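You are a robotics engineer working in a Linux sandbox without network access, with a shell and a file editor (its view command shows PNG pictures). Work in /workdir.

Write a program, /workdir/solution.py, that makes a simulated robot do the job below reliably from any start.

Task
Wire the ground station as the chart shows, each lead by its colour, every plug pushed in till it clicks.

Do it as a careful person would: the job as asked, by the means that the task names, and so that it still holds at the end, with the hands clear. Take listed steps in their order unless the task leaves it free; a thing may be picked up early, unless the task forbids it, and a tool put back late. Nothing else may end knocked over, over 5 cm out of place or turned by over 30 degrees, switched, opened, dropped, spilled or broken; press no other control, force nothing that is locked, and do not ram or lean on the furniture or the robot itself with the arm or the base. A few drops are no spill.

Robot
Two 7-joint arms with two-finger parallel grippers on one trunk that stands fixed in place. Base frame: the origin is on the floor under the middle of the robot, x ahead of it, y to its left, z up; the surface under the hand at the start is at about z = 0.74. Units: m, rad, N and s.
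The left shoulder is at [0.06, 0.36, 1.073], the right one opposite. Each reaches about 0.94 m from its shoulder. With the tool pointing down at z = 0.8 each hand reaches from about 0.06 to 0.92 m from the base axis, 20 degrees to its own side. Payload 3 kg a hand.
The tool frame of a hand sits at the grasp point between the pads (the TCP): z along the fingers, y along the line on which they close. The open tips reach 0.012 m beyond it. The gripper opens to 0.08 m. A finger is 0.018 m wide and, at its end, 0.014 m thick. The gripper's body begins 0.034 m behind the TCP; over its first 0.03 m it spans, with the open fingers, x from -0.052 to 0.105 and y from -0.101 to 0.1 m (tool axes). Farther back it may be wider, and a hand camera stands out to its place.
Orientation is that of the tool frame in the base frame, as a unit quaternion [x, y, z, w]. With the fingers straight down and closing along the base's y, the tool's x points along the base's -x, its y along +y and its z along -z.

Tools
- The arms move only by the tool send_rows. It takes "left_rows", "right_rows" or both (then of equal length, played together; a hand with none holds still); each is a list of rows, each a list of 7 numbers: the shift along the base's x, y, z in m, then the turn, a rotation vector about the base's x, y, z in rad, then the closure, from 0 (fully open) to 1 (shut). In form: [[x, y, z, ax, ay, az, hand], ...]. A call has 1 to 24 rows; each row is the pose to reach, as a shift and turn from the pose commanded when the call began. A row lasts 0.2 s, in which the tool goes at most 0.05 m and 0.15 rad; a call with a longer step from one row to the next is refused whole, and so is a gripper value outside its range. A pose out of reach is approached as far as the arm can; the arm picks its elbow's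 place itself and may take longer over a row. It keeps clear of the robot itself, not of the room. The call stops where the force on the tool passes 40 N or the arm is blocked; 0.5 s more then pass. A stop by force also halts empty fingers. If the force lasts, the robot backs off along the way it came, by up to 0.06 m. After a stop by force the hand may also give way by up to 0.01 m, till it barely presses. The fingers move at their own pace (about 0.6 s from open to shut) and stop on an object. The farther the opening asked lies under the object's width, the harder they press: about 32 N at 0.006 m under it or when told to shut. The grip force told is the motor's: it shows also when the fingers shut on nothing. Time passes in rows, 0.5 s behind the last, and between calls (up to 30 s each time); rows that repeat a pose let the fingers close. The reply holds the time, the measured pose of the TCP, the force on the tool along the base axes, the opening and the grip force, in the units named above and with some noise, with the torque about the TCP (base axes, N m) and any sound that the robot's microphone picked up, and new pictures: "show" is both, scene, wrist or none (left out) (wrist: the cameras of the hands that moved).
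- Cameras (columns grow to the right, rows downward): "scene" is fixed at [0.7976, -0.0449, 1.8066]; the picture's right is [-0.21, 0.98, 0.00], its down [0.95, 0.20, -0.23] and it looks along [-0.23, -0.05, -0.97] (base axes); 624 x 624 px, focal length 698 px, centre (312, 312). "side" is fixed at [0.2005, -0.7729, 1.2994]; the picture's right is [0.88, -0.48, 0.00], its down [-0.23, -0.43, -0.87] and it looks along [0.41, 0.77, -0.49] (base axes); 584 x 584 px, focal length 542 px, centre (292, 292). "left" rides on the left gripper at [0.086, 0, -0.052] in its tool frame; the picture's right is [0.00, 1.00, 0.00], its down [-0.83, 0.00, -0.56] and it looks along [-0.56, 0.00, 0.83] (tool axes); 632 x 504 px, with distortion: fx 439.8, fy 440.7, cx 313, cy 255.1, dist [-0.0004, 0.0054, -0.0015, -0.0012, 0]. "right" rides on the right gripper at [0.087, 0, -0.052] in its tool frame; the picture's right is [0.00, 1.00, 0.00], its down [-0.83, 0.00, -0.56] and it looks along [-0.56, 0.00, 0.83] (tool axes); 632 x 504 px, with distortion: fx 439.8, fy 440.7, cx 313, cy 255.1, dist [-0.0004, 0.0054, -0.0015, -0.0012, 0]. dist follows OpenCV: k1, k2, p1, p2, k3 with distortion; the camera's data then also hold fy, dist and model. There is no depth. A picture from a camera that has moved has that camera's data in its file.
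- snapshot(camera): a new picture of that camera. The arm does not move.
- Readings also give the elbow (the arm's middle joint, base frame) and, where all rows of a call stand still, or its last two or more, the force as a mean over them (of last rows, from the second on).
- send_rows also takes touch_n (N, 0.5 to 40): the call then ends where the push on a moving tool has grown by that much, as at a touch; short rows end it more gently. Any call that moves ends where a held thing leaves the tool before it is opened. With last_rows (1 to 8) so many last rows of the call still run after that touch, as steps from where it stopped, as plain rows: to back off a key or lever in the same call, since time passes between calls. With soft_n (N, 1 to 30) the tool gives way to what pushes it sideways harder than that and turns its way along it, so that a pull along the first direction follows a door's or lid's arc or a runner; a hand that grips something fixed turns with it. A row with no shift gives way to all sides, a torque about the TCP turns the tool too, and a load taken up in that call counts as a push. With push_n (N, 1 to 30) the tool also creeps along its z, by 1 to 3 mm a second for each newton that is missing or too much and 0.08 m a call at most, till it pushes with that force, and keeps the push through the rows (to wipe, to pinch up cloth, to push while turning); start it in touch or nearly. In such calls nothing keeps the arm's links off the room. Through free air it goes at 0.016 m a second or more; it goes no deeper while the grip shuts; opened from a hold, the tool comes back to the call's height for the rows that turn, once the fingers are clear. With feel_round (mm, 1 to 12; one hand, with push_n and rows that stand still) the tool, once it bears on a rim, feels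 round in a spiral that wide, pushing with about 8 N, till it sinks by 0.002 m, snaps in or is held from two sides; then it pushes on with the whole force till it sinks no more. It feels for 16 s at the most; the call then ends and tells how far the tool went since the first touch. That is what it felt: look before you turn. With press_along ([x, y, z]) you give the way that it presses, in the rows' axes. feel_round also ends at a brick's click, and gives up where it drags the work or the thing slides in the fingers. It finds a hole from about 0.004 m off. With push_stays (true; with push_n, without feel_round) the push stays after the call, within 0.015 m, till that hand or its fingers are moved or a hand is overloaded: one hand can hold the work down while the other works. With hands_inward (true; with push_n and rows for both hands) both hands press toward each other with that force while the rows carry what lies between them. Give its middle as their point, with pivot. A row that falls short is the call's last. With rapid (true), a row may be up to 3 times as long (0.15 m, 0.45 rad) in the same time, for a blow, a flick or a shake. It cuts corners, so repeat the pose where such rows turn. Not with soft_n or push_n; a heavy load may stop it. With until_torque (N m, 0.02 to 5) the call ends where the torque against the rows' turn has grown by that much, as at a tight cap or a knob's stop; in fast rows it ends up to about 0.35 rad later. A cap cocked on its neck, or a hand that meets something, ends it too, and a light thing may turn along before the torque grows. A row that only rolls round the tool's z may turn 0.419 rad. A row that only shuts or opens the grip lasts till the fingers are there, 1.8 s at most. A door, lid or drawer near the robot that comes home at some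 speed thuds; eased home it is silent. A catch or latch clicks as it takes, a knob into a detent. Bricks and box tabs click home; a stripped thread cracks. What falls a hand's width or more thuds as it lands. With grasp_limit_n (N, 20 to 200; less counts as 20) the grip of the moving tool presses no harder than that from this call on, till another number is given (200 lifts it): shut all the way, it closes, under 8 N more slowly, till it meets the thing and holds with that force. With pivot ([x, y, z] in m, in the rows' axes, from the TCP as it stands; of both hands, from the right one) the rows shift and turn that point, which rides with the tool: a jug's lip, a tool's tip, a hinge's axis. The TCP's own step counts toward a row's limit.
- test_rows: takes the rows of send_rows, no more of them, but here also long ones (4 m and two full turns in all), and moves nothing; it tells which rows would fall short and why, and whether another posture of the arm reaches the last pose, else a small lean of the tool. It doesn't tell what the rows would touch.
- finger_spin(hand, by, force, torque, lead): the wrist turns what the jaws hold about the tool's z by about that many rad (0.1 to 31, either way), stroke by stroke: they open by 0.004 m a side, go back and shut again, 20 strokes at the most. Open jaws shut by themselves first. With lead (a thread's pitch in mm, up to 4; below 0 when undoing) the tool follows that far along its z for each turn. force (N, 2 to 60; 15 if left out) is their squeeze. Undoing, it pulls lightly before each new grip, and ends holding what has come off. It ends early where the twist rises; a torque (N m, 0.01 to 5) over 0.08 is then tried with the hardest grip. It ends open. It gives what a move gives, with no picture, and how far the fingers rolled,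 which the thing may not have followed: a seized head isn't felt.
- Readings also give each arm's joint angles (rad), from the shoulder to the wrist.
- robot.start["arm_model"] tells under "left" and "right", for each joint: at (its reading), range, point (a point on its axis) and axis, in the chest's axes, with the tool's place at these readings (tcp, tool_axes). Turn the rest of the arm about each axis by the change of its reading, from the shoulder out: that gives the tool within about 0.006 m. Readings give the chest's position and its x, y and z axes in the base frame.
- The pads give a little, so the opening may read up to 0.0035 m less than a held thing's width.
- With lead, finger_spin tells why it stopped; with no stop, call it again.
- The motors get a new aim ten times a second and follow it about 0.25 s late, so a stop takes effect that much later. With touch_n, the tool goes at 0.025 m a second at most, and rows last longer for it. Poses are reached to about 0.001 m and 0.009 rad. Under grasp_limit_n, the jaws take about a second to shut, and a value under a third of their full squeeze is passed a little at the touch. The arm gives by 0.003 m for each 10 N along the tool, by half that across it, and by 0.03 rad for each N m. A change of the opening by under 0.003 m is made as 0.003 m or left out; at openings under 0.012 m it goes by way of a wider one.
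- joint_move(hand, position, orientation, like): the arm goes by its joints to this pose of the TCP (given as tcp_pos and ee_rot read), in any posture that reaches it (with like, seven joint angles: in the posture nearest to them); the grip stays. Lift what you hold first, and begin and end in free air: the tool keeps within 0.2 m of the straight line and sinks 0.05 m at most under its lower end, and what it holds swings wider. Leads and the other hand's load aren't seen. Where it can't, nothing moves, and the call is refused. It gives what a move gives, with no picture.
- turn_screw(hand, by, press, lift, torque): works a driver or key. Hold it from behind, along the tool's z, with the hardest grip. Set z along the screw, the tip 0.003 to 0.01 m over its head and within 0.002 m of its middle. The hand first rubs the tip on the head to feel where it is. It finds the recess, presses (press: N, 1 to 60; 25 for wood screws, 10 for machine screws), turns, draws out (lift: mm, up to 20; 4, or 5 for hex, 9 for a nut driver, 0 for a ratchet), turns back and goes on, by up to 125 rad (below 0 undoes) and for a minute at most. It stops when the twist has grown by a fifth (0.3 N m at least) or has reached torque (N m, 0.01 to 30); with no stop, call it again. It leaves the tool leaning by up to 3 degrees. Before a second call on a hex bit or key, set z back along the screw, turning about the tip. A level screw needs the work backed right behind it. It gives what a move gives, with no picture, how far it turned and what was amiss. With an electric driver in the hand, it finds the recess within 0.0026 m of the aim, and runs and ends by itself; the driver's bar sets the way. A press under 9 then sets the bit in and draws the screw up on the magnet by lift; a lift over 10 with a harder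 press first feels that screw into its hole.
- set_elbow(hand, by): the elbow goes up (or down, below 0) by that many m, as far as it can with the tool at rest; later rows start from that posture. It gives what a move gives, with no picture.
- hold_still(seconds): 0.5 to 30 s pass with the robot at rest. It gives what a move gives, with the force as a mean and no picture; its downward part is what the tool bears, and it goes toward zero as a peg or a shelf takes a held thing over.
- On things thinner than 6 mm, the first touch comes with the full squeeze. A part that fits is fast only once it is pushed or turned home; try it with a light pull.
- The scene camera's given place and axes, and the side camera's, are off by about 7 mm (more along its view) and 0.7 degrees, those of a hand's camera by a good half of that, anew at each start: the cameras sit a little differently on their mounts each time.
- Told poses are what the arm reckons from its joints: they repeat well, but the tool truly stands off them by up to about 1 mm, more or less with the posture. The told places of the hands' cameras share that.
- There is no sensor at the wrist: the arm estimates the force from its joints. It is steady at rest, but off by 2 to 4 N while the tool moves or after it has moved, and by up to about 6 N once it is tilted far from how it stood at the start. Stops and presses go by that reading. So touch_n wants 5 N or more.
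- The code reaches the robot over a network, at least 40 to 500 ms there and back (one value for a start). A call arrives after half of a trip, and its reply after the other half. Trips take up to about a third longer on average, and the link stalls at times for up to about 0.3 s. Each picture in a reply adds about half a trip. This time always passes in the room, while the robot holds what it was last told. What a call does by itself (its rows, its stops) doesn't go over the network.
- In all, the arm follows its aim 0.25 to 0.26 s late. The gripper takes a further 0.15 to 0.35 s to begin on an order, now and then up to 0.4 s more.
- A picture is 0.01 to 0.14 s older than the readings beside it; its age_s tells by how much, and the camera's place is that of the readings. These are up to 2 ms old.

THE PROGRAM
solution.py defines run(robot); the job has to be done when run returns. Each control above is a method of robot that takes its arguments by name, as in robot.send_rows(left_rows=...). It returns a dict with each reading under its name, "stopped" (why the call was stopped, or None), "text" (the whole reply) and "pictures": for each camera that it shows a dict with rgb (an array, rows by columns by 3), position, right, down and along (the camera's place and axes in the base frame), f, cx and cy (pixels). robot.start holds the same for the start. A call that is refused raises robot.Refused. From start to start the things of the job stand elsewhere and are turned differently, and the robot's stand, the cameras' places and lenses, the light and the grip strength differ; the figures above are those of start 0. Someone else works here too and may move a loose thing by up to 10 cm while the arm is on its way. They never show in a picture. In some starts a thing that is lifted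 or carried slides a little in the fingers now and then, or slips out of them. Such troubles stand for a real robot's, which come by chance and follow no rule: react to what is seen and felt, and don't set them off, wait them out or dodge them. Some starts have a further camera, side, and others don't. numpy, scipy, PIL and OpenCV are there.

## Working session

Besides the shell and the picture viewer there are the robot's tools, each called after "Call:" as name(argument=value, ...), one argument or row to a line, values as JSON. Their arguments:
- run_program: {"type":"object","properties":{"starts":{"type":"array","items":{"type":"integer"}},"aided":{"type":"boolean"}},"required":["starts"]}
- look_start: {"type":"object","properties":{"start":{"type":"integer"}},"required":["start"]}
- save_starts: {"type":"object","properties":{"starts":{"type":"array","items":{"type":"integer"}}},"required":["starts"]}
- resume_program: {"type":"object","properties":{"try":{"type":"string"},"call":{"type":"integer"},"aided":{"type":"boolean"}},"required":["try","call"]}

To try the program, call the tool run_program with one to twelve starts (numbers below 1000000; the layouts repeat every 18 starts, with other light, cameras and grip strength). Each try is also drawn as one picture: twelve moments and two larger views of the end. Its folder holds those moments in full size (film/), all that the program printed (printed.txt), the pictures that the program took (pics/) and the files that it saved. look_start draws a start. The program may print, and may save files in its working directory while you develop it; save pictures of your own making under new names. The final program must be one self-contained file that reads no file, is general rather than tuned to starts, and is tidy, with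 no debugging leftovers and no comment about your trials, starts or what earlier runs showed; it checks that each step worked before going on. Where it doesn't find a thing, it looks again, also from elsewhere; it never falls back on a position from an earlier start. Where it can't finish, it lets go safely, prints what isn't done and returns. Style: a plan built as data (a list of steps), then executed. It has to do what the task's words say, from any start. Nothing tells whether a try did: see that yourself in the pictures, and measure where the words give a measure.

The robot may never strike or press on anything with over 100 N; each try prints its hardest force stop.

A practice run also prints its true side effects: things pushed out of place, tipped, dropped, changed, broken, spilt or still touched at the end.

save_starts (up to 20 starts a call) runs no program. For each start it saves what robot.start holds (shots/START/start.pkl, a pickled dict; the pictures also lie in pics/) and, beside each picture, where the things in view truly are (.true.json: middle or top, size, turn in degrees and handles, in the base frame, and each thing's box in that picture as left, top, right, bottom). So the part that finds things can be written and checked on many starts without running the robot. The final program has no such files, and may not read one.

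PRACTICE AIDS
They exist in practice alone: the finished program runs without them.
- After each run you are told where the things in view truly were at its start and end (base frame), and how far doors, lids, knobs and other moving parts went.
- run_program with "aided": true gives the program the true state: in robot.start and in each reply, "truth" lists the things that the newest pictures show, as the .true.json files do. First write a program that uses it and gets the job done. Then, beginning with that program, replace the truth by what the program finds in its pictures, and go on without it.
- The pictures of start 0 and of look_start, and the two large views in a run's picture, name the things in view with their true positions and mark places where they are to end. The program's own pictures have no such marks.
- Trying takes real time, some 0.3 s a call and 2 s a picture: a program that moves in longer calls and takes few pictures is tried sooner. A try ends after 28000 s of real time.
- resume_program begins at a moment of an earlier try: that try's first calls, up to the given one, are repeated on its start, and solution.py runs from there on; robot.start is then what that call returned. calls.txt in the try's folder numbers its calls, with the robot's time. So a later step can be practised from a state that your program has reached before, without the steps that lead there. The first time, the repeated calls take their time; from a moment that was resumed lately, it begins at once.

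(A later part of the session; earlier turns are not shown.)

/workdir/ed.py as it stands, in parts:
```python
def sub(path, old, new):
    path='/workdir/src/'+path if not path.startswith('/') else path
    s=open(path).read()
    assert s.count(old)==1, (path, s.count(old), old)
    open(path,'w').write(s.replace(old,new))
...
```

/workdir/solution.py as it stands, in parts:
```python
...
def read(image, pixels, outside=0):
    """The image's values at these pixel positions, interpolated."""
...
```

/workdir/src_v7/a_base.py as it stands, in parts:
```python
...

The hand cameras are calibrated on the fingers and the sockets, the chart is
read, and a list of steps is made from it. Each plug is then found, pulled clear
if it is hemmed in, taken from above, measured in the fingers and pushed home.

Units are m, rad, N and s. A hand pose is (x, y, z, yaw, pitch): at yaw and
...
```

```bash
cd /workdir && cp -r src src_v8 && python3 - <<'EOF'
from ed import *
sub('src/a_base.py','''The hand cameras are calibrated on the fingers and the sockets, the chart is
read, and a list of steps is made from it. Each plug is then found, pulled clear
if it is hemmed in, taken from above, measured in the fingers and pushed home.
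''','''The hand cameras are calibrated on the fingers and the sockets, and the chart is
read. From it and from how the leads lie, a list of steps is made: plugs that are
in the way are laid aside, and each plug is found, taken from above, measured in
the fingers and pushed in till it clicks. Last, every plug is pressed once more
and looked at in its socket.
''')
s=open('src/a_base.py').read().rstrip('\n')+'\n'; open('src/a_base.py','w').write(s)
EOF
for f in src/[a-y]_*.py src/z_main.py; do python3 - "$f" <<'EOF'
import sys
f=sys.argv[1]; s=open(f).read()
s=s.rstrip('\n')+'\n'
if 'a_base' not in f: s='\n\n'+s.lstrip('\n')
open(f,'w').write(s)
EOF
done; ./build.sh final && python3 lint.py solution.py && head -20 solution.py && grep -n "#" solution.py | cut -c1-150 && md5sum solution.py
```

```text
lines 1712 long [] trailing []
['        print(f"Step {step.action} failed: {trouble}")', '            print(f"{state}: {\', \'.join(socket.name for socket in SOCKETS if socket in sockets)}")', '        print("All plugs are in.")']
triple blank []
"""Wire the ground station as its chart shows.

The hand cameras are calibrated on the fingers and the sockets, the chart is
read, and a list of steps is made from it. Each plug is then found, pulled clear
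if it is hemmed in, taken from above, measured in the fingers and pushed home.

Units are m, rad, N and s. A hand pose is (x, y, z, yaw, pitch): at yaw and
pitch 0 the fingers point down, and a pitch above 0 swings them forward.
Station coordinates run into the units (u), to the left (v) and up from the
table (w), from the middle of the row of sockets.
"""
import functools
import itertools
from collections import Counter, namedtuple
from dataclasses import dataclass

import cv2
import numpy as np
from scipy.optimize import least_squares, minimize
from scipy.spatial import cKDTree, distance_matrix
30:# The station: each unit with its colour, its ends in v and its sockets, from left to right.
45:# The part of the table where leads may lie, as (lowest, highest) corners in u and v.
47:# What stands in a hand's way, as (lowest, highest) corners: the board, the units, the aerials and the screen.
53:# The leads' colours, each with its hue and the span around it in degrees; white is told by its brightness.
56:# A plug, from the middle of its square body: pin ahead, boot and cable behind.
111:# ---------------------------------------------------------------- pictures
218:# ---------------------------------------------------------------- station and calibration
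303:# The two straight borders between a finger's black pad and its white back, in tool axes
304:# and outward from the pad's face.
377:# ---------------------------------------------------------------- chart
393:        # The hand cameras' pictures stand on their heads: columns grow to the left, rows upward.
444:# ---------------------------------------------------------------- leads
553:    # The sixth unknown is the width that blur adds to the outline.
579:# How far a plug is likely to be from a first guess: flat on the table, and propped up by a cable.
582:# Points on a plug and around it, with what it counts for that they show its colour.
684:# ---------------------------------------------------------------- plugs off the table
686:# How far a plug is likely to be from where it is expected, in the fingers and in a socket.
702:    # The boot's side is darker than the faces that look backward at its two ends.
751:# ---------------------------------------------------------------- reach, room and grips
753:# The hand in its tool frame: the nearly shut fingers and their roots, the body, the flange and the camera.
766:# `offset` is how far behind the middle of the plug's body the lead is held. The shut fingers come down at `entry`,
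767:# which lies beside `pose` where a raised cable has to be pushed away first. A direct grip can go on to the socket.
879:# ---------------------------------------------------------------- the order of the work
881:# Where a plug may be laid down, as (u, v, yaw).
1001:            # A bight slides out from under a loop, so only the line between a lead's two plugs counts.
1087:            # The plug that moves away from the other goes first.
1096:            # Of the two, the one that lies on top nearest to the plugs can be lifted off the other.
1103:# ---------------------------------------------------------------- arms
1158:        # Rows count from the commanded pose. Where the hand isn't there, the reading is the better guess of it.
1223:# ---------------------------------------------------------------- the job
1228:    CLEAR_HEIGHT = 0.080    # of the tool, with a held plug above the ones that are in
1229:    STAND_OFF = 0.045       # of a plug from its seat, where it is measured in the fingers
1242:    # ---- getting to know the station
1289:    # ---- finding a plug
1346:    # ---- taking hold and letting go
1437:            # A plug that can't be made out where it lies is drawn out by its cable.
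1450:    # ---- moving a plug to where it can be taken
1462:        # A plug that is held far from its body, or lies under another cable, can only be drawn straight back.
1512:        # It is let go a little over the table, so that no cable gets pinched under it.
1542:    # ---- seating a plug
1609:    # ---- making sure
1620:            # The push is eased off before the fingers open, or the hand would spring forward.
1659:# ---------------------------------------------------------------- the plan
1705:            # Leads move one another, so the rest of the plan is made anew from each look at the table.
edf6d509f297c60b21f0502681cb40e0  solution.pyTraceback (most recent call last):
  File "<stdin>", line 2, in <module>
  File "/workdir/ed.py", line 3, in sub
    s=open(path).read()
      ~~~~^^^^^^
FileNotFoundError: [Errno 2] No such file or directory: '/workdir/src/src/a_base.py'
```

```bash
cd /workdir && python3 - <<'EOF'
from ed import *
sub('a_base.py','''The hand cameras are calibrated on the fingers and the sockets, the chart is
read, and a list of steps is made from it. Each plug is then found, pulled clear
if it is hemmed in, taken from above, measured in the fingers and pushed home.
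''','''The hand cameras are calibrated on the fingers and the sockets, and the chart is
read. From it and from how the leads lie, a list of steps is made: plugs that are
in the way are laid aside, and each plug is found, taken from above, measured in
the fingers and pushed in till it clicks. Last, every plug is pressed once more
and looked at in its socket.
''')
EOF
./build.sh final && python3 lint.py solution.py && head -14 solution.py && md5sum solution.py && python3 -c "
import solution; print(solution.run)
print([(n, n%18) for n in [2000+19*k+ (18*k*k) for k in range(18)]])"
```

```text
lines 1714 long [] trailing []
['        print(f"Step {step.action} failed: {trouble}")', '            print(f"{state}: {\', \'.join(socket.name for socket in SOCKETS if socket in sockets)}")', '        print("All plugs are in.")']
triple blank []
"""Wire the ground station as its chart shows.

The hand cameras are calibrated on the fingers and the sockets, and the chart is
read. From it and from how the leads lie, a list of steps is made: plugs that are
in the way are laid aside, and each plug is found, taken from above, measured in
the fingers and pushed in till it clicks. Last, every plug is pressed once more
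and looked at in its socket.

Units are m, rad, N and s. A hand pose is (x, y, z, yaw, pitch): at yaw and
pitch 0 the fingers point down, and a pitch above 0 swings them forward.
Station coordinates run into the units (u), to the left (v) and up from the
table (w), from the middle of the row of sockets.
"""
import functools
9dff1f273bbcbf9457753baf497a99f6  solution.py
<function run at 0x7f01427d6980>
[(2000, 2), (2037, 3), (2110, 4), (2219, 5), (2364, 6), (2545, 7), (2762, 8), (3015, 9), (3304, 10), (3629, 11), (3990, 12), (4387, 13), (4820, 14), (5289, 15), (5794, 16), (6335, 17), (6912, 0), (7525, 1)]
```

Call:
run_program(
  starts=[2000,2037,2110,2219,2364,2545],
)

```text
start 2000: the program ran to its end; ended at 1034 s after 364 calls; force stops 0; side effects: none; picture: runs/019_start2000/film.png
truly, at the start (base frame, m): yellow lead middle [0.352, 0.229, 0.743]; yellow plug middle [0.492, 0.191, 0.746], turned -125.0 degrees; yellow plug middle [0.419, 0.108, 0.747], turned -129.0 degrees; green lead middle [0.335, -0.267, 0.743]; green plug middle [0.433, -0.172, 0.746], turned -65.0 degrees; green plug middle [0.471, -0.254, 0.746], turned -65.0 degrees; white lead middle [0.429, -0.119, 0.745]; white plug middle [0.561, -0.083, 0.746], turned -95.0 degrees; white plug middle [0.553, -0.173, 0.746], turned -95.0 degrees; red lead middle [0.409, 0.359, 0.743]; red plug middle [0.542, 0.327, 0.746], turned -123.0 degrees; red plug middle [0.493, 0.251, 0.746], turned -123.0 degrees; blue lead middle [0.424, 0.096, 0.743]; blue plug middle [0.56, 0.088, 0.746], turned -114.0 degrees; blue plug middle [0.525, 0.005, 0.746], turned -113.0 degrees; wiring chart middle [0.828, 0.027, 0.873], turned -84.0 degrees
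truly, at the end (base frame, m): yellow lead middle [0.45, 0.172, 0.758]; yellow plug middle [0.578, 0.219, 0.782], turned -90.0 degrees; yellow plug middle [0.578, 0.147, 0.782], turned -90.0 degrees; green lead middle [0.453, 0.012, 0.759]; green plug middle [0.576, 0.095, 0.782], turned -90.0 degrees; green plug middle [0.576, -0.077, 0.782], turned -90.0 degrees; white lead middle [0.462, -0.085, 0.761]; white plug middle [0.578, 0.043, 0.782], turned -90.0 degrees; white plug middle [0.578, -0.202, 0.782], turned -90.0 degrees; red lead middle [0.469, 0.123, 0.765]; red plug middle [0.576, 0.271, 0.782], turned -90.0 degrees; red plug middle [0.576, -0.025, 0.782], turned -90.0 degrees; blue lead middle [0.45, -0.184, 0.761]; blue plug middle [0.576, -0.129, 0.782], turned -90.0 degrees; blue plug middle [0.576, -0.254, 0.782], turned -90.0 degrees
All plugs are in.

start 2037: the program ran to its end; ended at 939 s after 336 calls; force stops 0; side effects: none; picture: runs/019_start2037/film.png
truly, at the start (base frame, m): yellow lead middle [0.47, 0.215, 0.743]; yellow plug middle [0.604, 0.18, 0.746], turned -123.0 degrees; yellow plug middle [0.554, 0.105, 0.746], turned -123.0 degrees; green lead middle [0.555, -0.385, 0.743]; green plug middle [0.629, -0.271, 0.746], turned -52.0 degrees; green plug middle [0.685, -0.342, 0.746], turned -52.0 degrees; white lead middle [0.549, -0.158, 0.743]; white plug middle [0.681, -0.115, 0.746], turned -91.0 degrees; white plug middle [0.679, -0.205, 0.746], turned -91.0 degrees; red lead middle [0.536, 0.359, 0.743]; red plug middle [0.673, 0.369, 0.746], turned -105.0 degrees; red plug middle [0.649, 0.282, 0.746], turned -105.0 degrees; blue lead middle [0.542, -0.019, 0.743]; blue plug middle [0.668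, 0.035, 0.746], turned -86.0 degrees; blue plug middle [0.674, -0.055, 0.746], turned -86.0 degrees
truly, at the end (base frame, m): yellow lead middle [0.601, 0.167, 0.759]; yellow plug middle [0.728, 0.219, 0.782], turned -90.0 degrees; yellow plug middle [0.728, 0.147, 0.782], turned -90.0 degrees; green lead middle [0.602, 0.012, 0.76]; green plug middle [0.726, 0.095, 0.782], turned -90.0 degrees; green plug middle [0.726, -0.077, 0.782], turned -90.0 degrees; white lead middle [0.611, -0.078, 0.76]; white plug middle [0.728, 0.043, 0.782], turned -90.0 degrees; white plug middle [0.728, -0.202, 0.782], turned -90.0 degrees; red lead middle [0.619, 0.123, 0.765]; red plug middle [0.726, 0.271, 0.782], turned -90.0 degrees; red plug middle [0.726, -0.025, 0.782], turned -90.0 degrees; blue lead middle [0.6, -0.189, 0.76]; blue plug middle [0.726, -0.129, 0.782], turned -90.0 degrees; blue plug middle [0.726, -0.254, 0.782], turned -90.0 degrees
All plugs are in.

start 2110: the program ran to its end; ended at 977 s after 364 calls; force stops 0; side effects: none; picture: runs/019_start2110/film.png
truly, at the start (base frame, m): yellow lead middle [0.385, 0.31, 0.743]; yellow plug middle [0.522, 0.287, 0.746], turned -118.0 degrees; yellow plug middle [0.479, 0.208, 0.746], turned -118.0 degrees; green lead middle [0.396, -0.172, 0.743]; green plug middle [0.526, -0.13, 0.746], turned -91.0 degrees; green plug middle [0.524, -0.22, 0.746], turned -91.0 degrees; white lead middle [0.331, 0.021, 0.743]; white plug middle [0.465, 0.013, 0.746], turned -106.0 degrees; white plug middle [0.442, -0.063, 0.746], turned -114.0 degrees; red lead middle [0.482, 0.439, 0.743]; red plug middle [0.58, 0.535, 0.746], turned -65.0 degrees; red plug middle [0.618, 0.454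, 0.746], turned -65.0 degrees; blue lead middle [0.424, 0.1, 0.743]; blue plug middle [0.551, 0.152, 0.746], turned -86.0 degrees; blue plug middle [0.555, 0.062, 0.746], turned -93.0 degrees
truly, at the end (base frame, m): yellow lead middle [0.45, 0.296, 0.759]; yellow plug middle [0.578, 0.319, 0.782], turned -90.0 degrees; yellow plug middle [0.578, 0.247, 0.782], turned -90.0 degrees; green lead middle [0.453, 0.111, 0.76]; green plug middle [0.576, 0.195, 0.782], turned -90.0 degrees; green plug middle [0.576, 0.023, 0.782], turned -90.0 degrees; white lead middle [0.461, 0.022, 0.759]; white plug middle [0.578, 0.143, 0.782], turned -90.0 degrees; white plug middle [0.578, -0.102, 0.782], turned -90.0 degrees; red lead middle [0.469, 0.223, 0.765]; red plug middle [0.576, 0.371, 0.782], turned -90.0 degrees; red plug middle [0.576, 0.075, 0.782], turned -90.0 degrees; blue lead middle [0.45, -0.094, 0.76]; blue plug middle [0.576, -0.029, 0.782], turned -90.0 degrees; blue plug middle [0.576, -0.154, 0.782], turned -90.0 degrees
All plugs are in.

start 2219: the program ran to its end; ended at 1046 s after 376 calls; force stops 0; side effects: none; picture: runs/019_start2219/film.png
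truly, at the start (base frame, m): yellow lead middle [0.594, 0.242, 0.746]; yellow plug middle [0.718, 0.173, 0.746], turned -143.0 degrees; yellow plug middle [0.635, 0.109, 0.747], turned -133.0 degrees; green lead middle [0.44, -0.338, 0.742]; green plug middle [0.545, -0.251, 0.746], turned -70.0 degrees; green plug middle [0.576, -0.336, 0.746], turned -70.0 degrees; white lead middle [0.522, -0.13, 0.743]; white plug middle [0.655, -0.091, 0.746], turned -93.0 degrees; white plug middle [0.651, -0.181, 0.746], turned -93.0 degrees; red lead middle [0.554, 0.269, 0.743]; red plug middle [0.648, 0.368, 0.746], turned -63.0 degrees; red plug middle [0.69, 0.288, 0.746], turned -64.0 degrees; blue lead middle [0.573, 0.111, 0.743]; blue plug middle [0.705, 0.103, 0.746], turned -123.0 degrees; blue plug middle [0.676, 0.016, 0.746], turned -116.0 degrees
truly, at the end (base frame, m): yellow lead middle [0.599, 0.173, 0.759]; yellow plug middle [0.728, 0.219, 0.782], turned -90.0 degrees; yellow plug middle [0.728, 0.147, 0.782], turned -90.0 degrees; green lead middle [0.603, 0.012, 0.76]; green plug middle [0.726, 0.095, 0.782], turned -90.0 degrees; green plug middle [0.726, -0.077, 0.782], turned -90.0 degrees; white lead middle [0.611, -0.082, 0.76]; white plug middle [0.728, 0.043, 0.782], turned -90.0 degrees; white plug middle [0.728, -0.202, 0.782], turned -90.0 degrees; red lead middle [0.619, 0.123, 0.766]; red plug middle [0.726, 0.271, 0.782], turned -90.0 degrees; red plug middle [0.726, -0.025, 0.782], turned -90.0 degrees; blue lead middle [0.6, -0.183, 0.76]; blue plug middle [0.726, -0.129, 0.782], turned -90.0 degrees; blue plug middle [0.726, -0.254, 0.782], turned -90.0 degrees
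Step lay_aside failed: the blue plug couldn't be laid aside
All plugs are in.

start 2364: the program ran to its end; ended at 1005 s after 373 calls; force stops 0; side effects: none; picture: runs/019_start2364/film.png
truly, at the start (base frame, m): yellow lead middle [0.459, 0.184, 0.743]; yellow plug middle [0.593, 0.147, 0.746], turned -124.0 degrees; yellow plug middle [0.542, 0.073, 0.746], turned -124.0 degrees; green lead middle [0.559, -0.442, 0.743]; green plug middle [0.686, -0.39, 0.746], turned -87.0 degrees; green plug middle [0.691, -0.48, 0.746], turned -87.0 degrees; white lead middle [0.432, -0.232, 0.743]; white plug middle [0.565, -0.193, 0.746], turned -92.0 degrees; white plug middle [0.561, -0.282, 0.746], turned -92.0 degrees; red lead middle [0.475, 0.343, 0.743]; red plug middle [0.607, 0.309, 0.746], turned -124.0 degrees; red plug middle [0.557, 0.234, 0.746], turned -124.0 degrees; blue lead middle [0.385, -0.075, 0.743]; blue plug middle [0.505, -0.009, 0.746], turned -81.0 degrees; blue plug middle [0.52, -0.098, 0.746], turned -81.0 degrees; wiring chart middle [0.867, 0.067, 0.873], turned -87.0 degrees
truly, at the end (base frame, m): yellow lead middle [0.5, 0.126, 0.758]; yellow plug middle [0.628, 0.169, 0.782], turned -90.0 degrees; yellow plug middle [0.628, 0.097, 0.782], turned -90.0 degrees; green lead middle [0.503, -0.038, 0.759]; green plug middle [0.626, 0.045, 0.782], turned -90.0 degrees; green plug middle [0.626, -0.127, 0.782], turned -90.0 degrees; white lead middle [0.513, -0.143, 0.759]; white plug middle [0.628, -0.007, 0.782], turned -90.0 degrees; white plug middle [0.628, -0.252, 0.782], turned -90.0 degrees; red lead middle [0.519, 0.074, 0.765]; red plug middle [0.626, 0.221, 0.782], turned -90.0 degrees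; red plug middle [0.626, -0.075, 0.782], turned -90.0 degrees; blue lead middle [0.509, -0.204, 0.762]; blue plug middle [0.626, -0.179, 0.782], turned -90.0 degrees; blue plug middle [0.626, -0.304, 0.782], turned -90.0 degrees
All plugs are in.

start 2545: the program ran to its end; ended at 810 s after 316 calls; force stops 0; side effects: none; picture: runs/019_start2545/film.png
truly, at the start (base frame, m): yellow lead middle [0.387, 0.191, 0.743]; yellow plug middle [0.496, 0.277, 0.746], turned -70.0 degrees; yellow plug middle [0.526, 0.193, 0.746], turned -70.0 degrees; green lead middle [0.433, -0.196, 0.744]; green plug middle [0.524, -0.101, 0.747], turned -68.0 degrees; green plug middle [0.577, -0.186, 0.746], turned -70.0 degrees; white lead middle [0.419, -0.089, 0.743]; white plug middle [0.553, -0.053, 0.746], turned -94.0 degrees; white plug middle [0.547, -0.145, 0.746], turned -94.0 degrees; red lead middle [0.446, 0.394, 0.743]; red plug middle [0.581, 0.414, 0.746], turned -101.0 degrees; red plug middle [0.565, 0.326, 0.746], turned -101.0 degrees; blue lead middle [0.457, 0.112, 0.743]; blue plug middle [0.602, 0.133, 0.746], turned -121.0 degrees; blue plug middle [0.556, 0.056, 0.746], turned -121.0 degrees
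truly, at the end (base frame, m): yellow lead middle [0.5, 0.223, 0.758]; yellow plug middle [0.628, 0.269, 0.782], turned -90.0 degrees; yellow plug middle [0.628, 0.197, 0.782], turned -90.0 degrees; green lead middle [0.502, 0.061, 0.76]; green plug middle [0.626, 0.145, 0.782], turned -90.0 degrees; green plug middle [0.626, -0.027, 0.782], turned -90.0 degrees; white lead middle [0.511, -0.027, 0.76]; white plug middle [0.628, 0.093, 0.782], turned -90.0 degrees; white plug middle [0.628, -0.152, 0.782], turned -90.0 degrees; red lead middle [0.52, 0.174, 0.763]; red plug middle [0.626, 0.321, 0.782], turned -90.0 degrees; red plug middle [0.626, 0.025, 0.782], turned -90.0 degrees; blue lead middle [0.506, -0.172, 0.76]; blue plug middle [0.626, -0.079, 0.782], turned -90.0 degrees; blue plug middle [0.626, -0.204, 0.782], turned -90.0 degrees
All plugs are in.
```

View /workdir/runs/019_start2219/film.png

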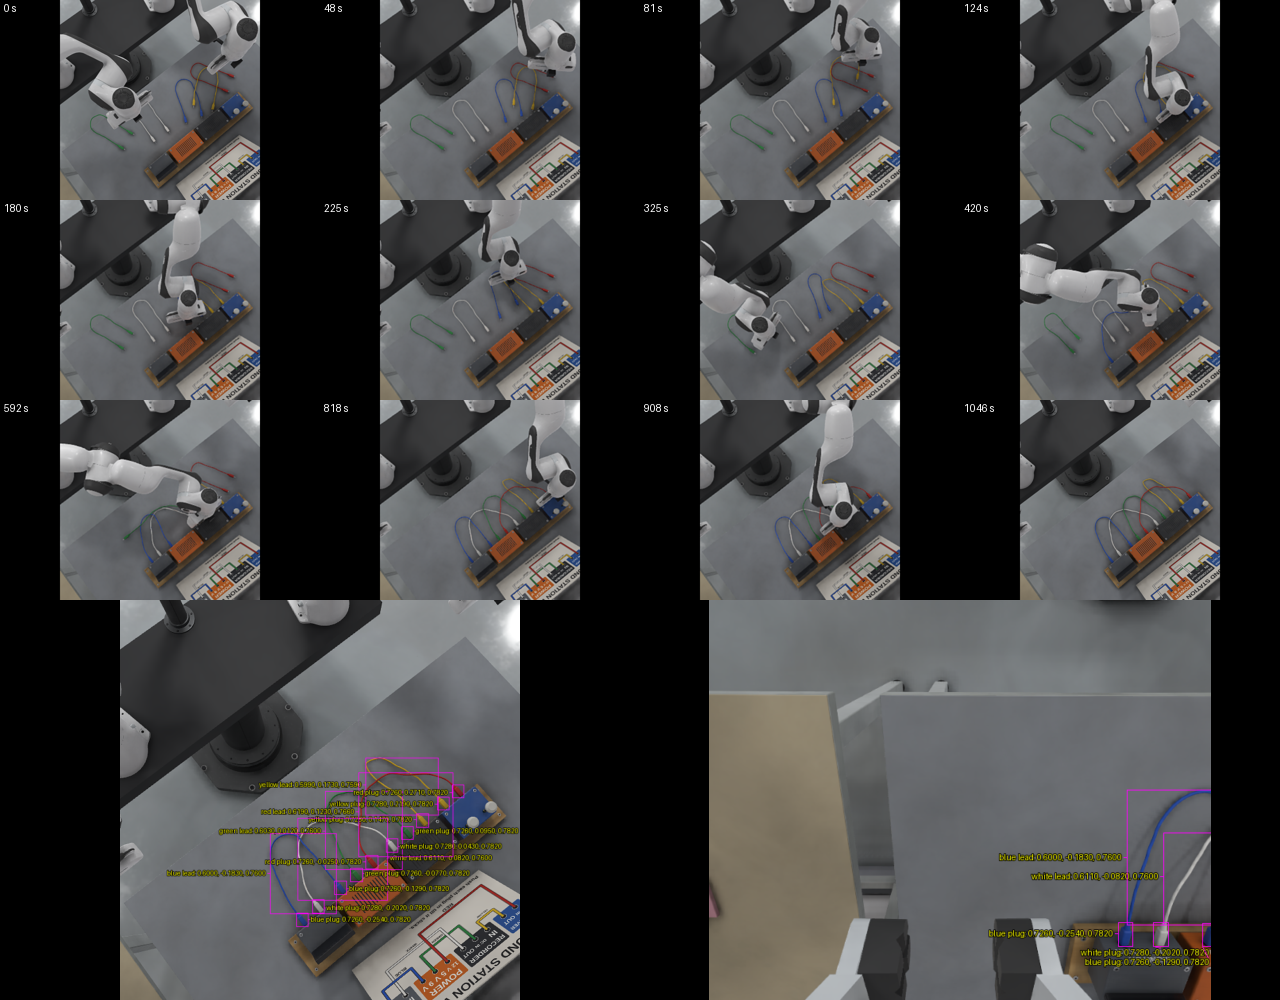

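```bash
cd /workdir && ls runs/019_start2219 runs/019_start2219/film; head -c 1500 runs/019_start2219/calls.txt; echo; grep -i -n "stop" runs/019_start2219/calls.txt | head -30
```

```text
runs/019_start2219:
calls.txt
film
film.png
pics
printed.txt
solution.py

runs/019_start2219/film:
00_0s.png
01_48s.png
02_81s.png
03_124s.png
04_180s.png
05_225s.png
06_325s.png
07_420s.png
08_592s.png
09_818s.png
10_908s.png
11_1046s.png
1 1.4 s send_rows
2 3.5 s send_rows
3 5.4 s send_rows
4 8.0 s send_rows
5 9.9 s send_rows
6 13.6 s send_rows
7 16.4 s send_rows
8 20.7 s send_rows
9 25.7 s send_rows
10 29.5 s send_rows
11 32.8 s send_rows
12 34.4 s send_rows
13 36.2 s send_rows
14 37.3 s send_rows
15 38.9 s send_rows
16 47.8 s send_rows
17 50.6 s send_rows
18 54.0 s send_rows
19 58.2 s send_rows
20 61.7 s send_rows
21 65.0 s send_rows
22 66.6 s send_rows
23 68.4 s send_rows
24 69.9 s send_rows
25 81.3 s send_rows
26 83.0 s send_rows
27 84.6 s send_rows
28 87.8 s send_rows
29 89.0 s send_rows
30 91.6 s send_rows
31 95.9 s send_rows
32 100.3 s send_rows
33 102.1 s send_rows
34 105.2 s send_rows
35 106.7 s send_rows
36 108.6 s send_rows
37 110.0 s send_rows
38 117.1 s send_rows
39 119.3 s send_rows
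40 124.0 s send_rows
41 125.2 s send_rows
42 127.2 s send_rows
43 128.5 s send_rows
44 131.2 s send_rows
45 135.4 s send_rows
46 137.2 s send_rows
47 140.2 s send_rows
48 141.8 s send_rows
49 143.7 s send_rows
50 145.3 s send_rows
51 154.2 s send_rows
52 156.4 s send_rows
53 160.7 s send_rows
54 162.3 s send_rows
55 164.2 s send_rows
56 165.6 s send_rows
57 168.1 s send_rows
58 171.2 s send_rows
59 175.5 s send_rows
60 177.3 s send_rows
61 180.4 s send_rows
62 182.0 s send_rows
63 183.9 s send_rows
64 185.4 s send_rows
65 189.1 s send_rows
66 190.3 s send_rows
67 191.9 s send_rows
68 200.7 s send_rows
69 203.2 s send_rows
70 208.5 s send_rows
71 211.9 s send_rows
72 215.2 s send_rows
73 216.8 s send_rows
74 218.6 s s
```

Call:
run_program(
  starts=[2762,3015,3304,3629,3990,4387],
)

```text
start 2762: the program ran to its end; ended at 899 s after 341 calls; force stops 0; side effects: none; picture: runs/020_start2762/film.png
truly, at the start (base frame, m): yellow lead middle [0.524, 0.1, 0.743]; yellow plug middle [0.627, 0.193, 0.746], turned -67.0 degrees; yellow plug middle [0.663, 0.111, 0.746], turned -67.0 degrees; green lead middle [0.365, -0.206, 0.741]; green plug middle [0.502, -0.206, 0.746], turned -109.0 degrees; green plug middle [0.472, -0.291, 0.746], turned -109.0 degrees; white lead middle [0.463, -0.205, 0.743]; white plug middle [0.601, -0.194, 0.746], turned -104.0 degrees; white plug middle [0.579, -0.281, 0.746], turned -104.0 degrees; red lead middle [0.511, 0.36, 0.743]; red plug middle [0.645, 0.333, 0.746], turned -120.0 degrees; red plug middle [0.6, 0.256, 0.746], turned -120.0 degrees; blue lead middle [0.49, -0.055, 0.743]; blue plug middle [0.584, 0.045, 0.746], turned -62.0 degrees; blue plug middle [0.626, -0.035, 0.746], turned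 -62.0 degrees
truly, at the end (base frame, m): yellow lead middle [0.55, 0.12, 0.759]; yellow plug middle [0.678, 0.169, 0.782], turned -90.0 degrees; yellow plug middle [0.678, 0.097, 0.782], turned -90.0 degrees; green lead middle [0.553, -0.038, 0.76]; green plug middle [0.676, 0.045, 0.782], turned -90.0 degrees; green plug middle [0.676, -0.127, 0.782], turned -90.0 degrees; white lead middle [0.561, -0.131, 0.76]; white plug middle [0.678, -0.007, 0.782], turned -90.0 degrees; white plug middle [0.678, -0.252, 0.782], turned -90.0 degrees; red lead middle [0.569, 0.073, 0.765]; red plug middle [0.676, 0.221, 0.782], turned -90.0 degrees; red plug middle [0.676, -0.075, 0.782], turned -90.0 degrees; blue lead middle [0.55, -0.242, 0.761]; blue plug middle [0.676, -0.179, 0.782], turned -90.0 degrees; blue plug middle [0.676, -0.304, 0.782], turned -90.0 degrees
All plugs are in.

start 3015: the program ran to its end; ended at 935 s after 347 calls; force stops 0; side effects: none; picture: runs/020_start3015/film.png
truly, at the start (base frame, m): yellow lead middle [0.425, 0.167, 0.743]; yellow plug middle [0.505, 0.28, 0.746], turned -54.0 degrees; yellow plug middle [0.558, 0.207, 0.746], turned -54.0 degrees; green lead middle [0.4, -0.22, 0.743]; green plug middle [0.535, -0.241, 0.746], turned -118.0 degrees; green plug middle [0.493, -0.321, 0.746], turned -118.0 degrees; white lead middle [0.419, 0.001, 0.744]; white plug middle [0.549, 0.048, 0.746], turned -89.0 degrees; white plug middle [0.55, -0.043, 0.746], turned -89.0 degrees; red lead middle [0.502, 0.443, 0.743]; red plug middle [0.636, 0.416, 0.746], turned -120.0 degrees; red plug middle [0.591, 0.338, 0.746], turned -120.0 degrees; blue lead middle [0.416, 0.007, 0.743]; blue plug middle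 [0.529, 0.084, 0.746], turned -72.0 degrees; blue plug middle [0.553, -0.001, 0.746], turned -76.0 degrees; wiring chart middle [0.885, 0.175, 0.873], turned -90.0 degrees
truly, at the end (base frame, m): yellow lead middle [0.5, 0.22, 0.758]; yellow plug middle [0.628, 0.269, 0.782], turned -90.0 degrees; yellow plug middle [0.628, 0.197, 0.782], turned -90.0 degrees; green lead middle [0.503, 0.061, 0.759]; green plug middle [0.626, 0.145, 0.782], turned -90.0 degrees; green plug middle [0.626, -0.027, 0.782], turned -90.0 degrees; white lead middle [0.517, -0.053, 0.761]; white plug middle [0.628, 0.093, 0.782], turned -90.0 degrees; white plug middle [0.628, -0.152, 0.782], turned -90.0 degrees; red lead middle [0.519, 0.173, 0.764]; red plug middle [0.626, 0.321, 0.782], turned -90.0 degrees; red plug middle [0.626, 0.025, 0.782], turned -90.0 degrees; blue lead middle [0.504, -0.123, 0.759]; blue plug middle [0.626, -0.079, 0.782], turned -90.0 degrees; blue plug middle [0.626, -0.204, 0.782], turned -90.0 degrees
All plugs are in.

start 3304: the program ran to its end; ended at 974 s after 329 calls; force stops 0; side effects: none; picture: runs/020_start3304/film.png
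truly, at the start (base frame, m): yellow lead middle [0.369, 0.057, 0.743]; yellow plug middle [0.507, 0.071, 0.746], turned -102.0 degrees; yellow plug middle [0.489, -0.006, 0.746], turned -98.0 degrees; green lead middle [0.352, -0.441, 0.743]; green plug middle [0.438, -0.337, 0.747], turned -57.0 degrees; green plug middle [0.483, -0.405, 0.746], turned -56.0 degrees; white lead middle [0.457, -0.351, 0.743]; white plug middle [0.55, -0.249, 0.746], turned -62.0 degrees; white plug middle [0.594, -0.328, 0.746], turned -62.0 degrees; red lead middle [0.362, 0.205, 0.743]; red plug middle [0.475, 0.282, 0.746], turned -75.0 degrees; red plug middle [0.499, 0.195, 0.746], turned -75.0 degrees; blue lead middle [0.449, -0.061, 0.743]; blue plug middle [0.586, -0.059, 0.746], turned -108.0 degrees; blue plug middle [0.558, -0.144, 0.746], turned -109.0 degrees
truly, at the end (base frame, m): yellow lead middle [0.5, 0.073, 0.758]; yellow plug middle [0.628, 0.119, 0.782], turned -90.0 degrees; yellow plug middle [0.628, 0.047, 0.782], turned -90.0 degrees; green lead middle [0.502, -0.088, 0.759]; green plug middle [0.626, -0.005, 0.782], turned -90.0 degrees; green plug middle [0.626, -0.177, 0.782], turned -90.0 degrees; white lead middle [0.511, -0.182, 0.759]; white plug middle [0.628, -0.057, 0.782], turned -90.0 degrees; white plug middle [0.628, -0.302, 0.782], turned -90.0 degrees; red lead middle [0.519, 0.024, 0.764]; red plug middle [0.626, 0.171, 0.782], turned -90.0 degrees; red plug middle [0.626, -0.125, 0.782], turned -90.0 degrees; blue lead middle [0.5, -0.283, 0.76]; blue plug middle [0.626, -0.229, 0.782], turned -90.0 degrees; blue plug middle [0.626, -0.354, 0.782], turned -90.0 degrees
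All plugs are in.

start 3629: the program ran to its end; ended at 956 s after 341 calls; force stops 0; side effects: none; picture: runs/020_start3629/film.png
truly, at the start (base frame, m): yellow lead middle [0.34, 0.217, 0.743]; yellow plug middle [0.473, 0.179, 0.746], turned -124.0 degrees; yellow plug middle [0.422, 0.105, 0.746], turned -124.0 degrees; green lead middle [0.419, -0.347, 0.744]; green plug middle [0.553, -0.316, 0.746], turned -91.0 degrees; green plug middle [0.541, -0.406, 0.746], turned -98.0 degrees; white lead middle [0.429, -0.249, 0.743]; white plug middle [0.555, -0.193, 0.746], turned -84.0 degrees; white plug middle [0.564, -0.282, 0.746], turned -85.0 degrees; red lead middle [0.351, 0.301, 0.743]; red plug middle [0.466, 0.376, 0.746], turned -76.0 degrees; red plug middle [0.488, 0.289, 0.746], turned -77.0 degrees; blue lead middle [0.394, -0.13, 0.743]; blue plug middle [0.492, -0.035, 0.746], turned -65.0 degrees; blue plug middle [0.53, -0.117, 0.746], turned -65.0 degrees; wiring chart middle [0.84, 0.011, 0.873], turned -94.0 degrees
truly, at the end (base frame, m): yellow lead middle [0.449, 0.179, 0.76]; yellow plug middle [0.578, 0.219, 0.782], turned -90.0 degrees; yellow plug middle [0.578, 0.147, 0.782], turned -90.0 degrees; green lead middle [0.453, 0.012, 0.76]; green plug middle [0.576, 0.095, 0.782], turned -90.0 degrees; green plug middle [0.576, -0.077, 0.782], turned -90.0 degrees; white lead middle [0.461, -0.08, 0.761]; white plug middle [0.578, 0.043, 0.782], turned -90.0 degrees; white plug middle [0.578, -0.202, 0.782], turned -90.0 degrees; red lead middle [0.469, 0.123, 0.764]; red plug middle [0.576, 0.271, 0.782], turned -90.0 degrees; red plug middle [0.576, -0.025, 0.782], turned -90.0 degrees;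 blue lead middle [0.45, -0.197, 0.76]; blue plug middle [0.576, -0.129, 0.782], turned -90.0 degrees; blue plug middle [0.576, -0.254, 0.783], turned -90.0 degrees
All plugs are in.

start 3990: the program ran to its end; ended at 976 s after 339 calls; force stops 0; side effects: none; picture: runs/020_start3990/film.png
truly, at the start (base frame, m): yellow lead middle [0.422, 0.129, 0.743]; yellow plug middle [0.545, 0.193, 0.746], turned -81.0 degrees; yellow plug middle [0.558, 0.104, 0.746], turned -81.0 degrees; green lead middle [0.393, -0.357, 0.743]; green plug middle [0.473, -0.246, 0.746], turned -55.0 degrees; green plug middle [0.524, -0.32, 0.746], turned -55.0 degrees; white lead middle [0.39, -0.149, 0.744]; white plug middle [0.521, -0.098, 0.746], turned -84.0 degrees; white plug middle [0.522, -0.187, 0.747], turned -89.0 degrees; red lead middle [0.439, 0.266, 0.743]; red plug middle [0.513, 0.38, 0.746], turned -52.0 degrees; red plug middle [0.569, 0.309, 0.746], turned -52.0 degrees; blue lead middle [0.4, -0.154, 0.743]; blue plug middle [0.499, -0.061, 0.746], turned -67.0 degrees; blue plug middle [0.537, -0.143, 0.746], turned -68.0 degrees
truly, at the end (base frame, m): yellow lead middle [0.451, 0.166, 0.759]; yellow plug middle [0.578, 0.219, 0.782], turned -90.0 degrees; yellow plug middle [0.578, 0.147, 0.782], turned -90.0 degrees; green lead middle [0.453, 0.012, 0.76]; green plug middle [0.576, 0.095, 0.782], turned -90.0 degrees; green plug middle [0.576, -0.077, 0.782], turned -90.0 degrees; white lead middle [0.468, -0.103, 0.76]; white plug middle [0.578, 0.043, 0.782], turned -90.0 degrees; white plug middle [0.578, -0.202, 0.782], turned -90.0 degrees; red lead middle [0.469, 0.123, 0.765]; red plug middle [0.576, 0.271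, 0.782], turned -90.0 degrees; red plug middle [0.576, -0.025, 0.782], turned -90.0 degrees; blue lead middle [0.454, -0.169, 0.761]; blue plug middle [0.576, -0.129, 0.782], turned -90.0 degrees; blue plug middle [0.576, -0.254, 0.782], turned -90.0 degrees
All plugs are in.

start 4387: the program ran to its end; ended at 872 s after 333 calls; force stops 0; side effects: none; picture: runs/020_start4387/film.png
truly, at the start (base frame, m): yellow lead middle [0.485, 0.022, 0.743]; yellow plug middle [0.619, 0.059, 0.746], turned -93.0 degrees; yellow plug middle [0.613, -0.031, 0.746], turned -93.0 degrees; green lead middle [0.412, -0.356, 0.743]; green plug middle [0.543, -0.319, 0.746], turned -94.0 degrees; green plug middle [0.538, -0.409, 0.746], turned -94.0 degrees; white lead middle [0.525, -0.145, 0.743]; white plug middle [0.66, -0.175, 0.746], turned -121.0 degrees; white plug middle [0.613, -0.252, 0.746], turned -122.0 degrees; red lead middle [0.506, 0.281, 0.743]; red plug middle [0.627, 0.344, 0.746], turned -82.0 degrees; red plug middle [0.64, 0.255, 0.746], turned -82.0 degrees; blue lead middle [0.46, -0.037, 0.743]; blue plug middle [0.585, 0.02, 0.746], turned -82.0 degrees; blue plug middle [0.59, -0.055, 0.746], turned -84.0 degrees; wiring chart middle [0.911, -0.076, 0.873], turned -92.0 degrees
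truly, at the end (base frame, m): yellow lead middle [0.549, 0.133, 0.758]; yellow plug middle [0.678, 0.169, 0.782], turned -90.0 degrees; yellow plug middle [0.678, 0.097, 0.782], turned -90.0 degrees; green lead middle [0.553, -0.038, 0.759]; green plug middle [0.676, 0.045, 0.782], turned -90.0 degrees; green plug middle [0.676, -0.127, 0.782], turned -90.0 degrees; white lead middle [0.561, -0.128, 0.759]; white plug middle [0.678, -0.007, 0.782], turned -90.0 degrees; white plug middle [0.678, -0.252, 0.782], turned -90.0 degrees; red lead middle [0.569, 0.073, 0.764]; red plug middle [0.676, 0.221, 0.782], turned -90.0 degrees; red plug middle [0.676, -0.075, 0.782], turned -90.0 degrees; blue lead middle [0.55, -0.234, 0.76]; blue plug middle [0.676, -0.179, 0.782], turned -90.0 degrees; blue plug middle [0.676, -0.304, 0.782], turned -90.0 degrees
All plugs are in.
```

Call:
run_program(
  starts=[4820,5289,5794,6335,6912,7525],
)

```text
start 4820: the program ran to its end; ended at 924 s after 316 calls; force stops 0; side effects: none; picture: runs/021_start4820/film.png
truly, at the start (base frame, m): yellow lead middle [0.37, 0.133, 0.743]; yellow plug middle [0.505, 0.165, 0.746], turned -95.0 degrees; yellow plug middle [0.496, 0.075, 0.746], turned -95.0 degrees; green lead middle [0.462, -0.454, 0.743]; green plug middle [0.539, -0.341, 0.746], turned -54.0 degrees; green plug middle [0.593, -0.414, 0.746], turned -54.0 degrees; white lead middle [0.472, -0.266, 0.743]; white plug middle [0.585, -0.246, 0.746], turned -77.0 degrees; white plug middle [0.605, -0.333, 0.746], turned -77.0 degrees; red lead middle [0.347, 0.257, 0.742]; red plug middle [0.472, 0.313, 0.746], turned -85.0 degrees; red plug middle [0.48, 0.223, 0.746], turned -85.0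 degrees; blue lead middle [0.411, -0.019, 0.743]; blue plug middle [0.537, 0.034, 0.746], turned -86.0 degrees; blue plug middle [0.543, -0.056, 0.746], turned -86.0 degrees; wiring chart middle [0.886, 0.051, 0.873], turned -94.0 degrees
truly, at the end (base frame, m): yellow lead middle [0.499, 0.13, 0.758]; yellow plug middle [0.628, 0.169, 0.782], turned -90.0 degrees; yellow plug middle [0.628, 0.097, 0.782], turned -90.0 degrees; green lead middle [0.503, -0.038, 0.759]; green plug middle [0.626, 0.045, 0.782], turned -90.0 degrees; green plug middle [0.626, -0.127, 0.782], turned -90.0 degrees; white lead middle [0.516, -0.109, 0.761]; white plug middle [0.628, -0.007, 0.782], turned -90.0 degrees; white plug middle [0.628, -0.252, 0.782], turned -90.0 degrees; red lead middle [0.519, 0.073, 0.764]; red plug middle [0.626, 0.221, 0.782], turned -90.0 degrees; red plug middle [0.626, -0.075, 0.782], turned -90.0 degrees; blue lead middle [0.501, -0.229, 0.759]; blue plug middle [0.626, -0.179, 0.782], turned -90.0 degrees; blue plug middle [0.626, -0.304, 0.782], turned -90.0 degrees
All plugs are in.

start 5289: the program ran to its end; ended at 1015 s after 356 calls; force stops 0; side effects: none; picture: runs/021_start5289/film.png
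truly, at the start (base frame, m): yellow lead middle [0.457, 0.208, 0.743]; yellow plug middle [0.594, 0.226, 0.746], turned -101.0 degrees; yellow plug middle [0.577, 0.138, 0.746], turned -101.0 degrees; green lead middle [0.381, -0.335, 0.743]; green plug middle [0.48, -0.241, 0.746], turned -66.0 degrees; green plug middle [0.517, -0.323, 0.746], turned -66.0 degrees; white lead middle [0.443, -0.025, 0.743]; white plug middle [0.58, 0.004, 0.746], turned -97.0 degrees; white plug middle [0.567, -0.085, 0.746], turned -97.0 degrees; red lead middle [0.579, 0.351, 0.743]; red plug middle [0.676, 0.432, 0.746], turned -59.0 degrees; red plug middle [0.722, 0.355, 0.746], turned -59.0 degrees; blue lead middle [0.43, 0.006, 0.743]; blue plug middle [0.559, 0.048, 0.746], turned -92.0 degrees; blue plug middle [0.56, -0.042, 0.746], turned -93.0 degrees; wiring chart middle [0.872, 0.074, 0.873], turned -93.0 degrees
truly, at the end (base frame, m): yellow lead middle [0.5, 0.196, 0.758]; yellow plug middle [0.628, 0.219, 0.782], turned -90.0 degrees; yellow plug middle [0.628, 0.147, 0.782], turned -90.0 degrees; green lead middle [0.503, 0.012, 0.759]; green plug middle [0.626, 0.095, 0.782], turned -90.0 degrees; green plug middle [0.626, -0.077, 0.782], turned -90.0 degrees; white lead middle [0.513, -0.095, 0.759]; white plug middle [0.628, 0.043, 0.782], turned -90.0 degrees; white plug middle [0.628, -0.202, 0.782], turned -90.0 degrees; red lead middle [0.521, 0.132, 0.766]; red plug middle [0.626, 0.271, 0.782], turned -90.0 degrees; red plug middle [0.626, -0.025, 0.782], turned -90.0 degrees; blue lead middle [0.508, -0.157, 0.761]; blue plug middle [0.626, -0.129, 0.782], turned -90.0 degrees; blue plug middle [0.626, -0.254, 0.782], turned -90.0 degrees
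All plugs are in.

start 5794: the program ran to its end; ended at 830 s after 329 calls; force stops 0; side effects: none; picture: runs/021_start5794/film.png
truly, at the start (base frame, m): yellow lead middle [0.387, 0.262, 0.743]; yellow plug middle [0.526, 0.255, 0.746], turned -112.0 degrees; yellow plug middle [0.493, 0.172, 0.746], turned -112.0 degrees; green lead middle [0.463, -0.238, 0.743]; green plug middle [0.595, -0.2, 0.746], turned -93.0 degrees; green plug middle [0.589, -0.29, 0.746], turned -93.0 degrees; white lead middle [0.451, -0.096, 0.743]; white plug middle [0.583, -0.054, 0.746], turned -91.0 degrees; white plug middle [0.581, -0.144, 0.746], turned -91.0 degrees; red lead middle [0.447, 0.484, 0.743]; red plug middle [0.583, 0.468, 0.746], turned -116.0 degrees; red plug middle [0.543, 0.387, 0.746], turned -116.0 degrees; blue lead middle [0.439, 0.116, 0.743]; blue plug middle [0.576, 0.113, 0.746], turned -110.0 degrees; blue plug middle [0.545, 0.029, 0.746], turned -110.0 degrees
truly, at the end (base frame, m): yellow lead middle [0.5, 0.246, 0.758]; yellow plug middle [0.628, 0.269, 0.782], turned -90.0 degrees; yellow plug middle [0.628, 0.197, 0.782], turned -90.0 degrees; green lead middle [0.503, 0.061, 0.759]; green plug middle [0.626, 0.145, 0.782], turned -90.0 degrees; green plug middle [0.626, -0.027, 0.782], turned -90.0 degrees; white lead middle [0.511, -0.029, 0.759]; white plug middle [0.628, 0.093, 0.782], turned -90.0 degrees; white plug middle [0.628, -0.152, 0.782], turned -90.0 degrees; red lead middle [0.519, 0.173, 0.765]; red plug middle [0.626, 0.321, 0.782], turned -90.0 degrees; red plug middle [0.626, 0.025, 0.782], turned -90.0 degrees; blue lead middle [0.5, -0.142, 0.76]; blue plug middle [0.626,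 -0.079, 0.782], turned -90.0 degrees; blue plug middle [0.626, -0.204, 0.782], turned -90.0 degrees
All plugs are in.

start 6335: the program ran to its end; ended at 925 s after 355 calls; force stops 0; side effects: none; picture: runs/021_start6335/film.png
truly, at the start (base frame, m): yellow lead middle [0.326, -0.012, 0.743]; yellow plug middle [0.414, 0.095, 0.746], turned -59.0 degrees; yellow plug middle [0.463, 0.019, 0.746], turned -62.0 degrees; green lead middle [0.332, -0.424, 0.743]; green plug middle [0.458, -0.373, 0.746], turned -87.0 degrees; green plug middle [0.462, -0.463, 0.746], turned -87.0 degrees; white lead middle [0.349, -0.225, 0.743]; white plug middle [0.494, -0.219, 0.746], turned -115.0 degrees; white plug middle [0.455, -0.3, 0.746], turned -115.0 degrees; red lead middle [0.385, 0.108, 0.743]; red plug middle [0.458, 0.224, 0.746], turned -51.0 degrees; red plug middle [0.514, 0.154, 0.746], turned -51.0 degrees; blue lead middle [0.292, -0.108, 0.743]; blue plug middle [0.429, -0.094, 0.746], turned -102.0 degrees; blue plug middle [0.407, -0.182, 0.746], turned -104.0 degrees; wiring chart middle [0.757, -0.046, 0.873], turned -89.0 degrees
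truly, at the end (base frame, m): yellow lead middle [0.399, 0.084, 0.758]; yellow plug middle [0.528, 0.119, 0.782], turned -90.0 degrees; yellow plug middle [0.528, 0.047, 0.782], turned -90.0 degrees; green lead middle [0.402, -0.088, 0.759]; green plug middle [0.526, -0.005, 0.781], turned -90.0 degrees; green plug middle [0.526, -0.177, 0.782], turned -90.0 degrees; white lead middle [0.411, -0.187, 0.759]; white plug middle [0.528, -0.057, 0.782], turned -90.0 degrees; white plug middle [0.528, -0.302, 0.782], turned -90.0 degrees; red lead middle [0.419, 0.023, 0.765]; red plug middle [0.526, 0.171, 0.782], turned -90.0 degrees; red plug middle [0.526, -0.125, 0.782], turned -90.0 degrees; blue lead middle [0.4, -0.289, 0.759]; blue plug middle [0.526, -0.229, 0.782], turned -90.0 degrees; blue plug middle [0.526, -0.354, 0.782], turned -90.0 degrees
All plugs are in.

start 6912: the program ran to its end; ended at 873 s after 323 calls; force stops 0; side effects: none; picture: runs/021_start6912/film.png
truly, at the start (base frame, m): yellow lead middle [0.43, 0.052, 0.742]; yellow plug middle [0.567, 0.075, 0.746], turned -99.0 degrees; yellow plug middle [0.552, -0.013, 0.746], turned -99.0 degrees; green lead middle [0.496, -0.379, 0.744]; green plug middle [0.595, -0.285, 0.746], turned -66.0 degrees; green plug middle [0.632, -0.368, 0.746], turned -66.0 degrees; white lead middle [0.525, -0.306, 0.743]; white plug middle [0.603, -0.185, 0.746], turned -53.0 degrees; white plug middle [0.661, -0.275, 0.746], turned -58.0 degrees; red lead middle [0.576, 0.157, 0.743]; red plug middle [0.697, 0.201, 0.746], turned -81.0 degrees; red plug middle [0.711, 0.112, 0.746], turned -81.0 degrees; blue lead middle [0.541, -0.202, 0.744]; blue plug middle [0.658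, -0.123, 0.746], turned -76.0 degrees; blue plug middle [0.672, -0.217, 0.746], turned -69.0 degrees
truly, at the end (base frame, m): yellow lead middle [0.6, 0.146, 0.759]; yellow plug middle [0.728, 0.169, 0.782], turned -90.0 degrees; yellow plug middle [0.728, 0.097, 0.782], turned -90.0 degrees; green lead middle [0.602, -0.038, 0.76]; green plug middle [0.726, 0.045, 0.782], turned -90.0 degrees; green plug middle [0.726, -0.127, 0.782], turned -90.0 degrees; white lead middle [0.611, -0.127, 0.76]; white plug middle [0.728, -0.007, 0.782], turned -90.0 degrees; white plug middle [0.728, -0.252, 0.782], turned -90.0 degrees; red lead middle [0.621, 0.078, 0.76]; red plug middle [0.726, 0.221, 0.782], turned -90.0 degrees; red plug middle [0.726, -0.075, 0.782], turned -90.0 degrees; blue lead middle [0.6, -0.24, 0.76]; blue plug middle [0.726, -0.179, 0.782], turned -90.0 degrees; blue plug middle [0.726, -0.304, 0.782], turned -90.0 degrees
All plugs are in.

start 7525: the program ran to its end; ended at 1085 s after 381 calls; force stops 0; side effects: none; picture: runs/021_start7525/film.png
truly, at the start (base frame, m): yellow lead middle [0.461, 0.284, 0.743]; yellow plug middle [0.605, 0.278, 0.746], turned -110.0 degrees; yellow plug middle [0.562, 0.198, 0.746], turned -106.0 degrees; green lead middle [0.482, -0.21, 0.743]; green plug middle [0.615, -0.179, 0.746], turned -96.0 degrees; green plug middle [0.606, -0.269, 0.746], turned -96.0 degrees; white lead middle [0.396, -0.023, 0.744]; white plug middle [0.532, -0.002, 0.747], turned -99.0 degrees; white plug middle [0.519, -0.087, 0.746], turned -104.0 degrees; red lead middle [0.436, 0.339, 0.744]; red plug middle [0.553, 0.408, 0.746], turned -78.0 degrees; red plug middle [0.572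, 0.32, 0.747], turned -78.0 degrees; blue lead middle [0.476, -0.034, 0.743]; blue plug middle [0.59, 0.041, 0.746], turned -76.0 degrees; blue plug middle [0.612, -0.047, 0.746], turned -76.0 degrees
truly, at the end (base frame, m): yellow lead middle [0.5, 0.296, 0.759]; yellow plug middle [0.628, 0.319, 0.782], turned -90.0 degrees; yellow plug middle [0.628, 0.247, 0.782], turned -90.0 degrees; green lead middle [0.502, 0.112, 0.76]; green plug middle [0.626, 0.195, 0.782], turned -90.0 degrees; green plug middle [0.626, 0.023, 0.782], turned -90.0 degrees; white lead middle [0.515, 0.004, 0.759]; white plug middle [0.628, 0.143, 0.782], turned -90.0 degrees; white plug middle [0.628, -0.102, 0.782], turned -90.0 degrees; red lead middle [0.52, 0.222, 0.764]; red plug middle [0.626, 0.371, 0.782], turned -90.0 degrees; red plug middle [0.626, 0.075, 0.782], turned -90.0 degrees; blue lead middle [0.513, -0.076, 0.761]; blue plug middle [0.626, -0.154, 0.782], turned -90.0 degrees; blue plug middle [0.626, -0.029, 0.782], turned -90.0 degrees
Step wire failed: the blue plug didn't go into POWER 9 V
All plugs are in.
```

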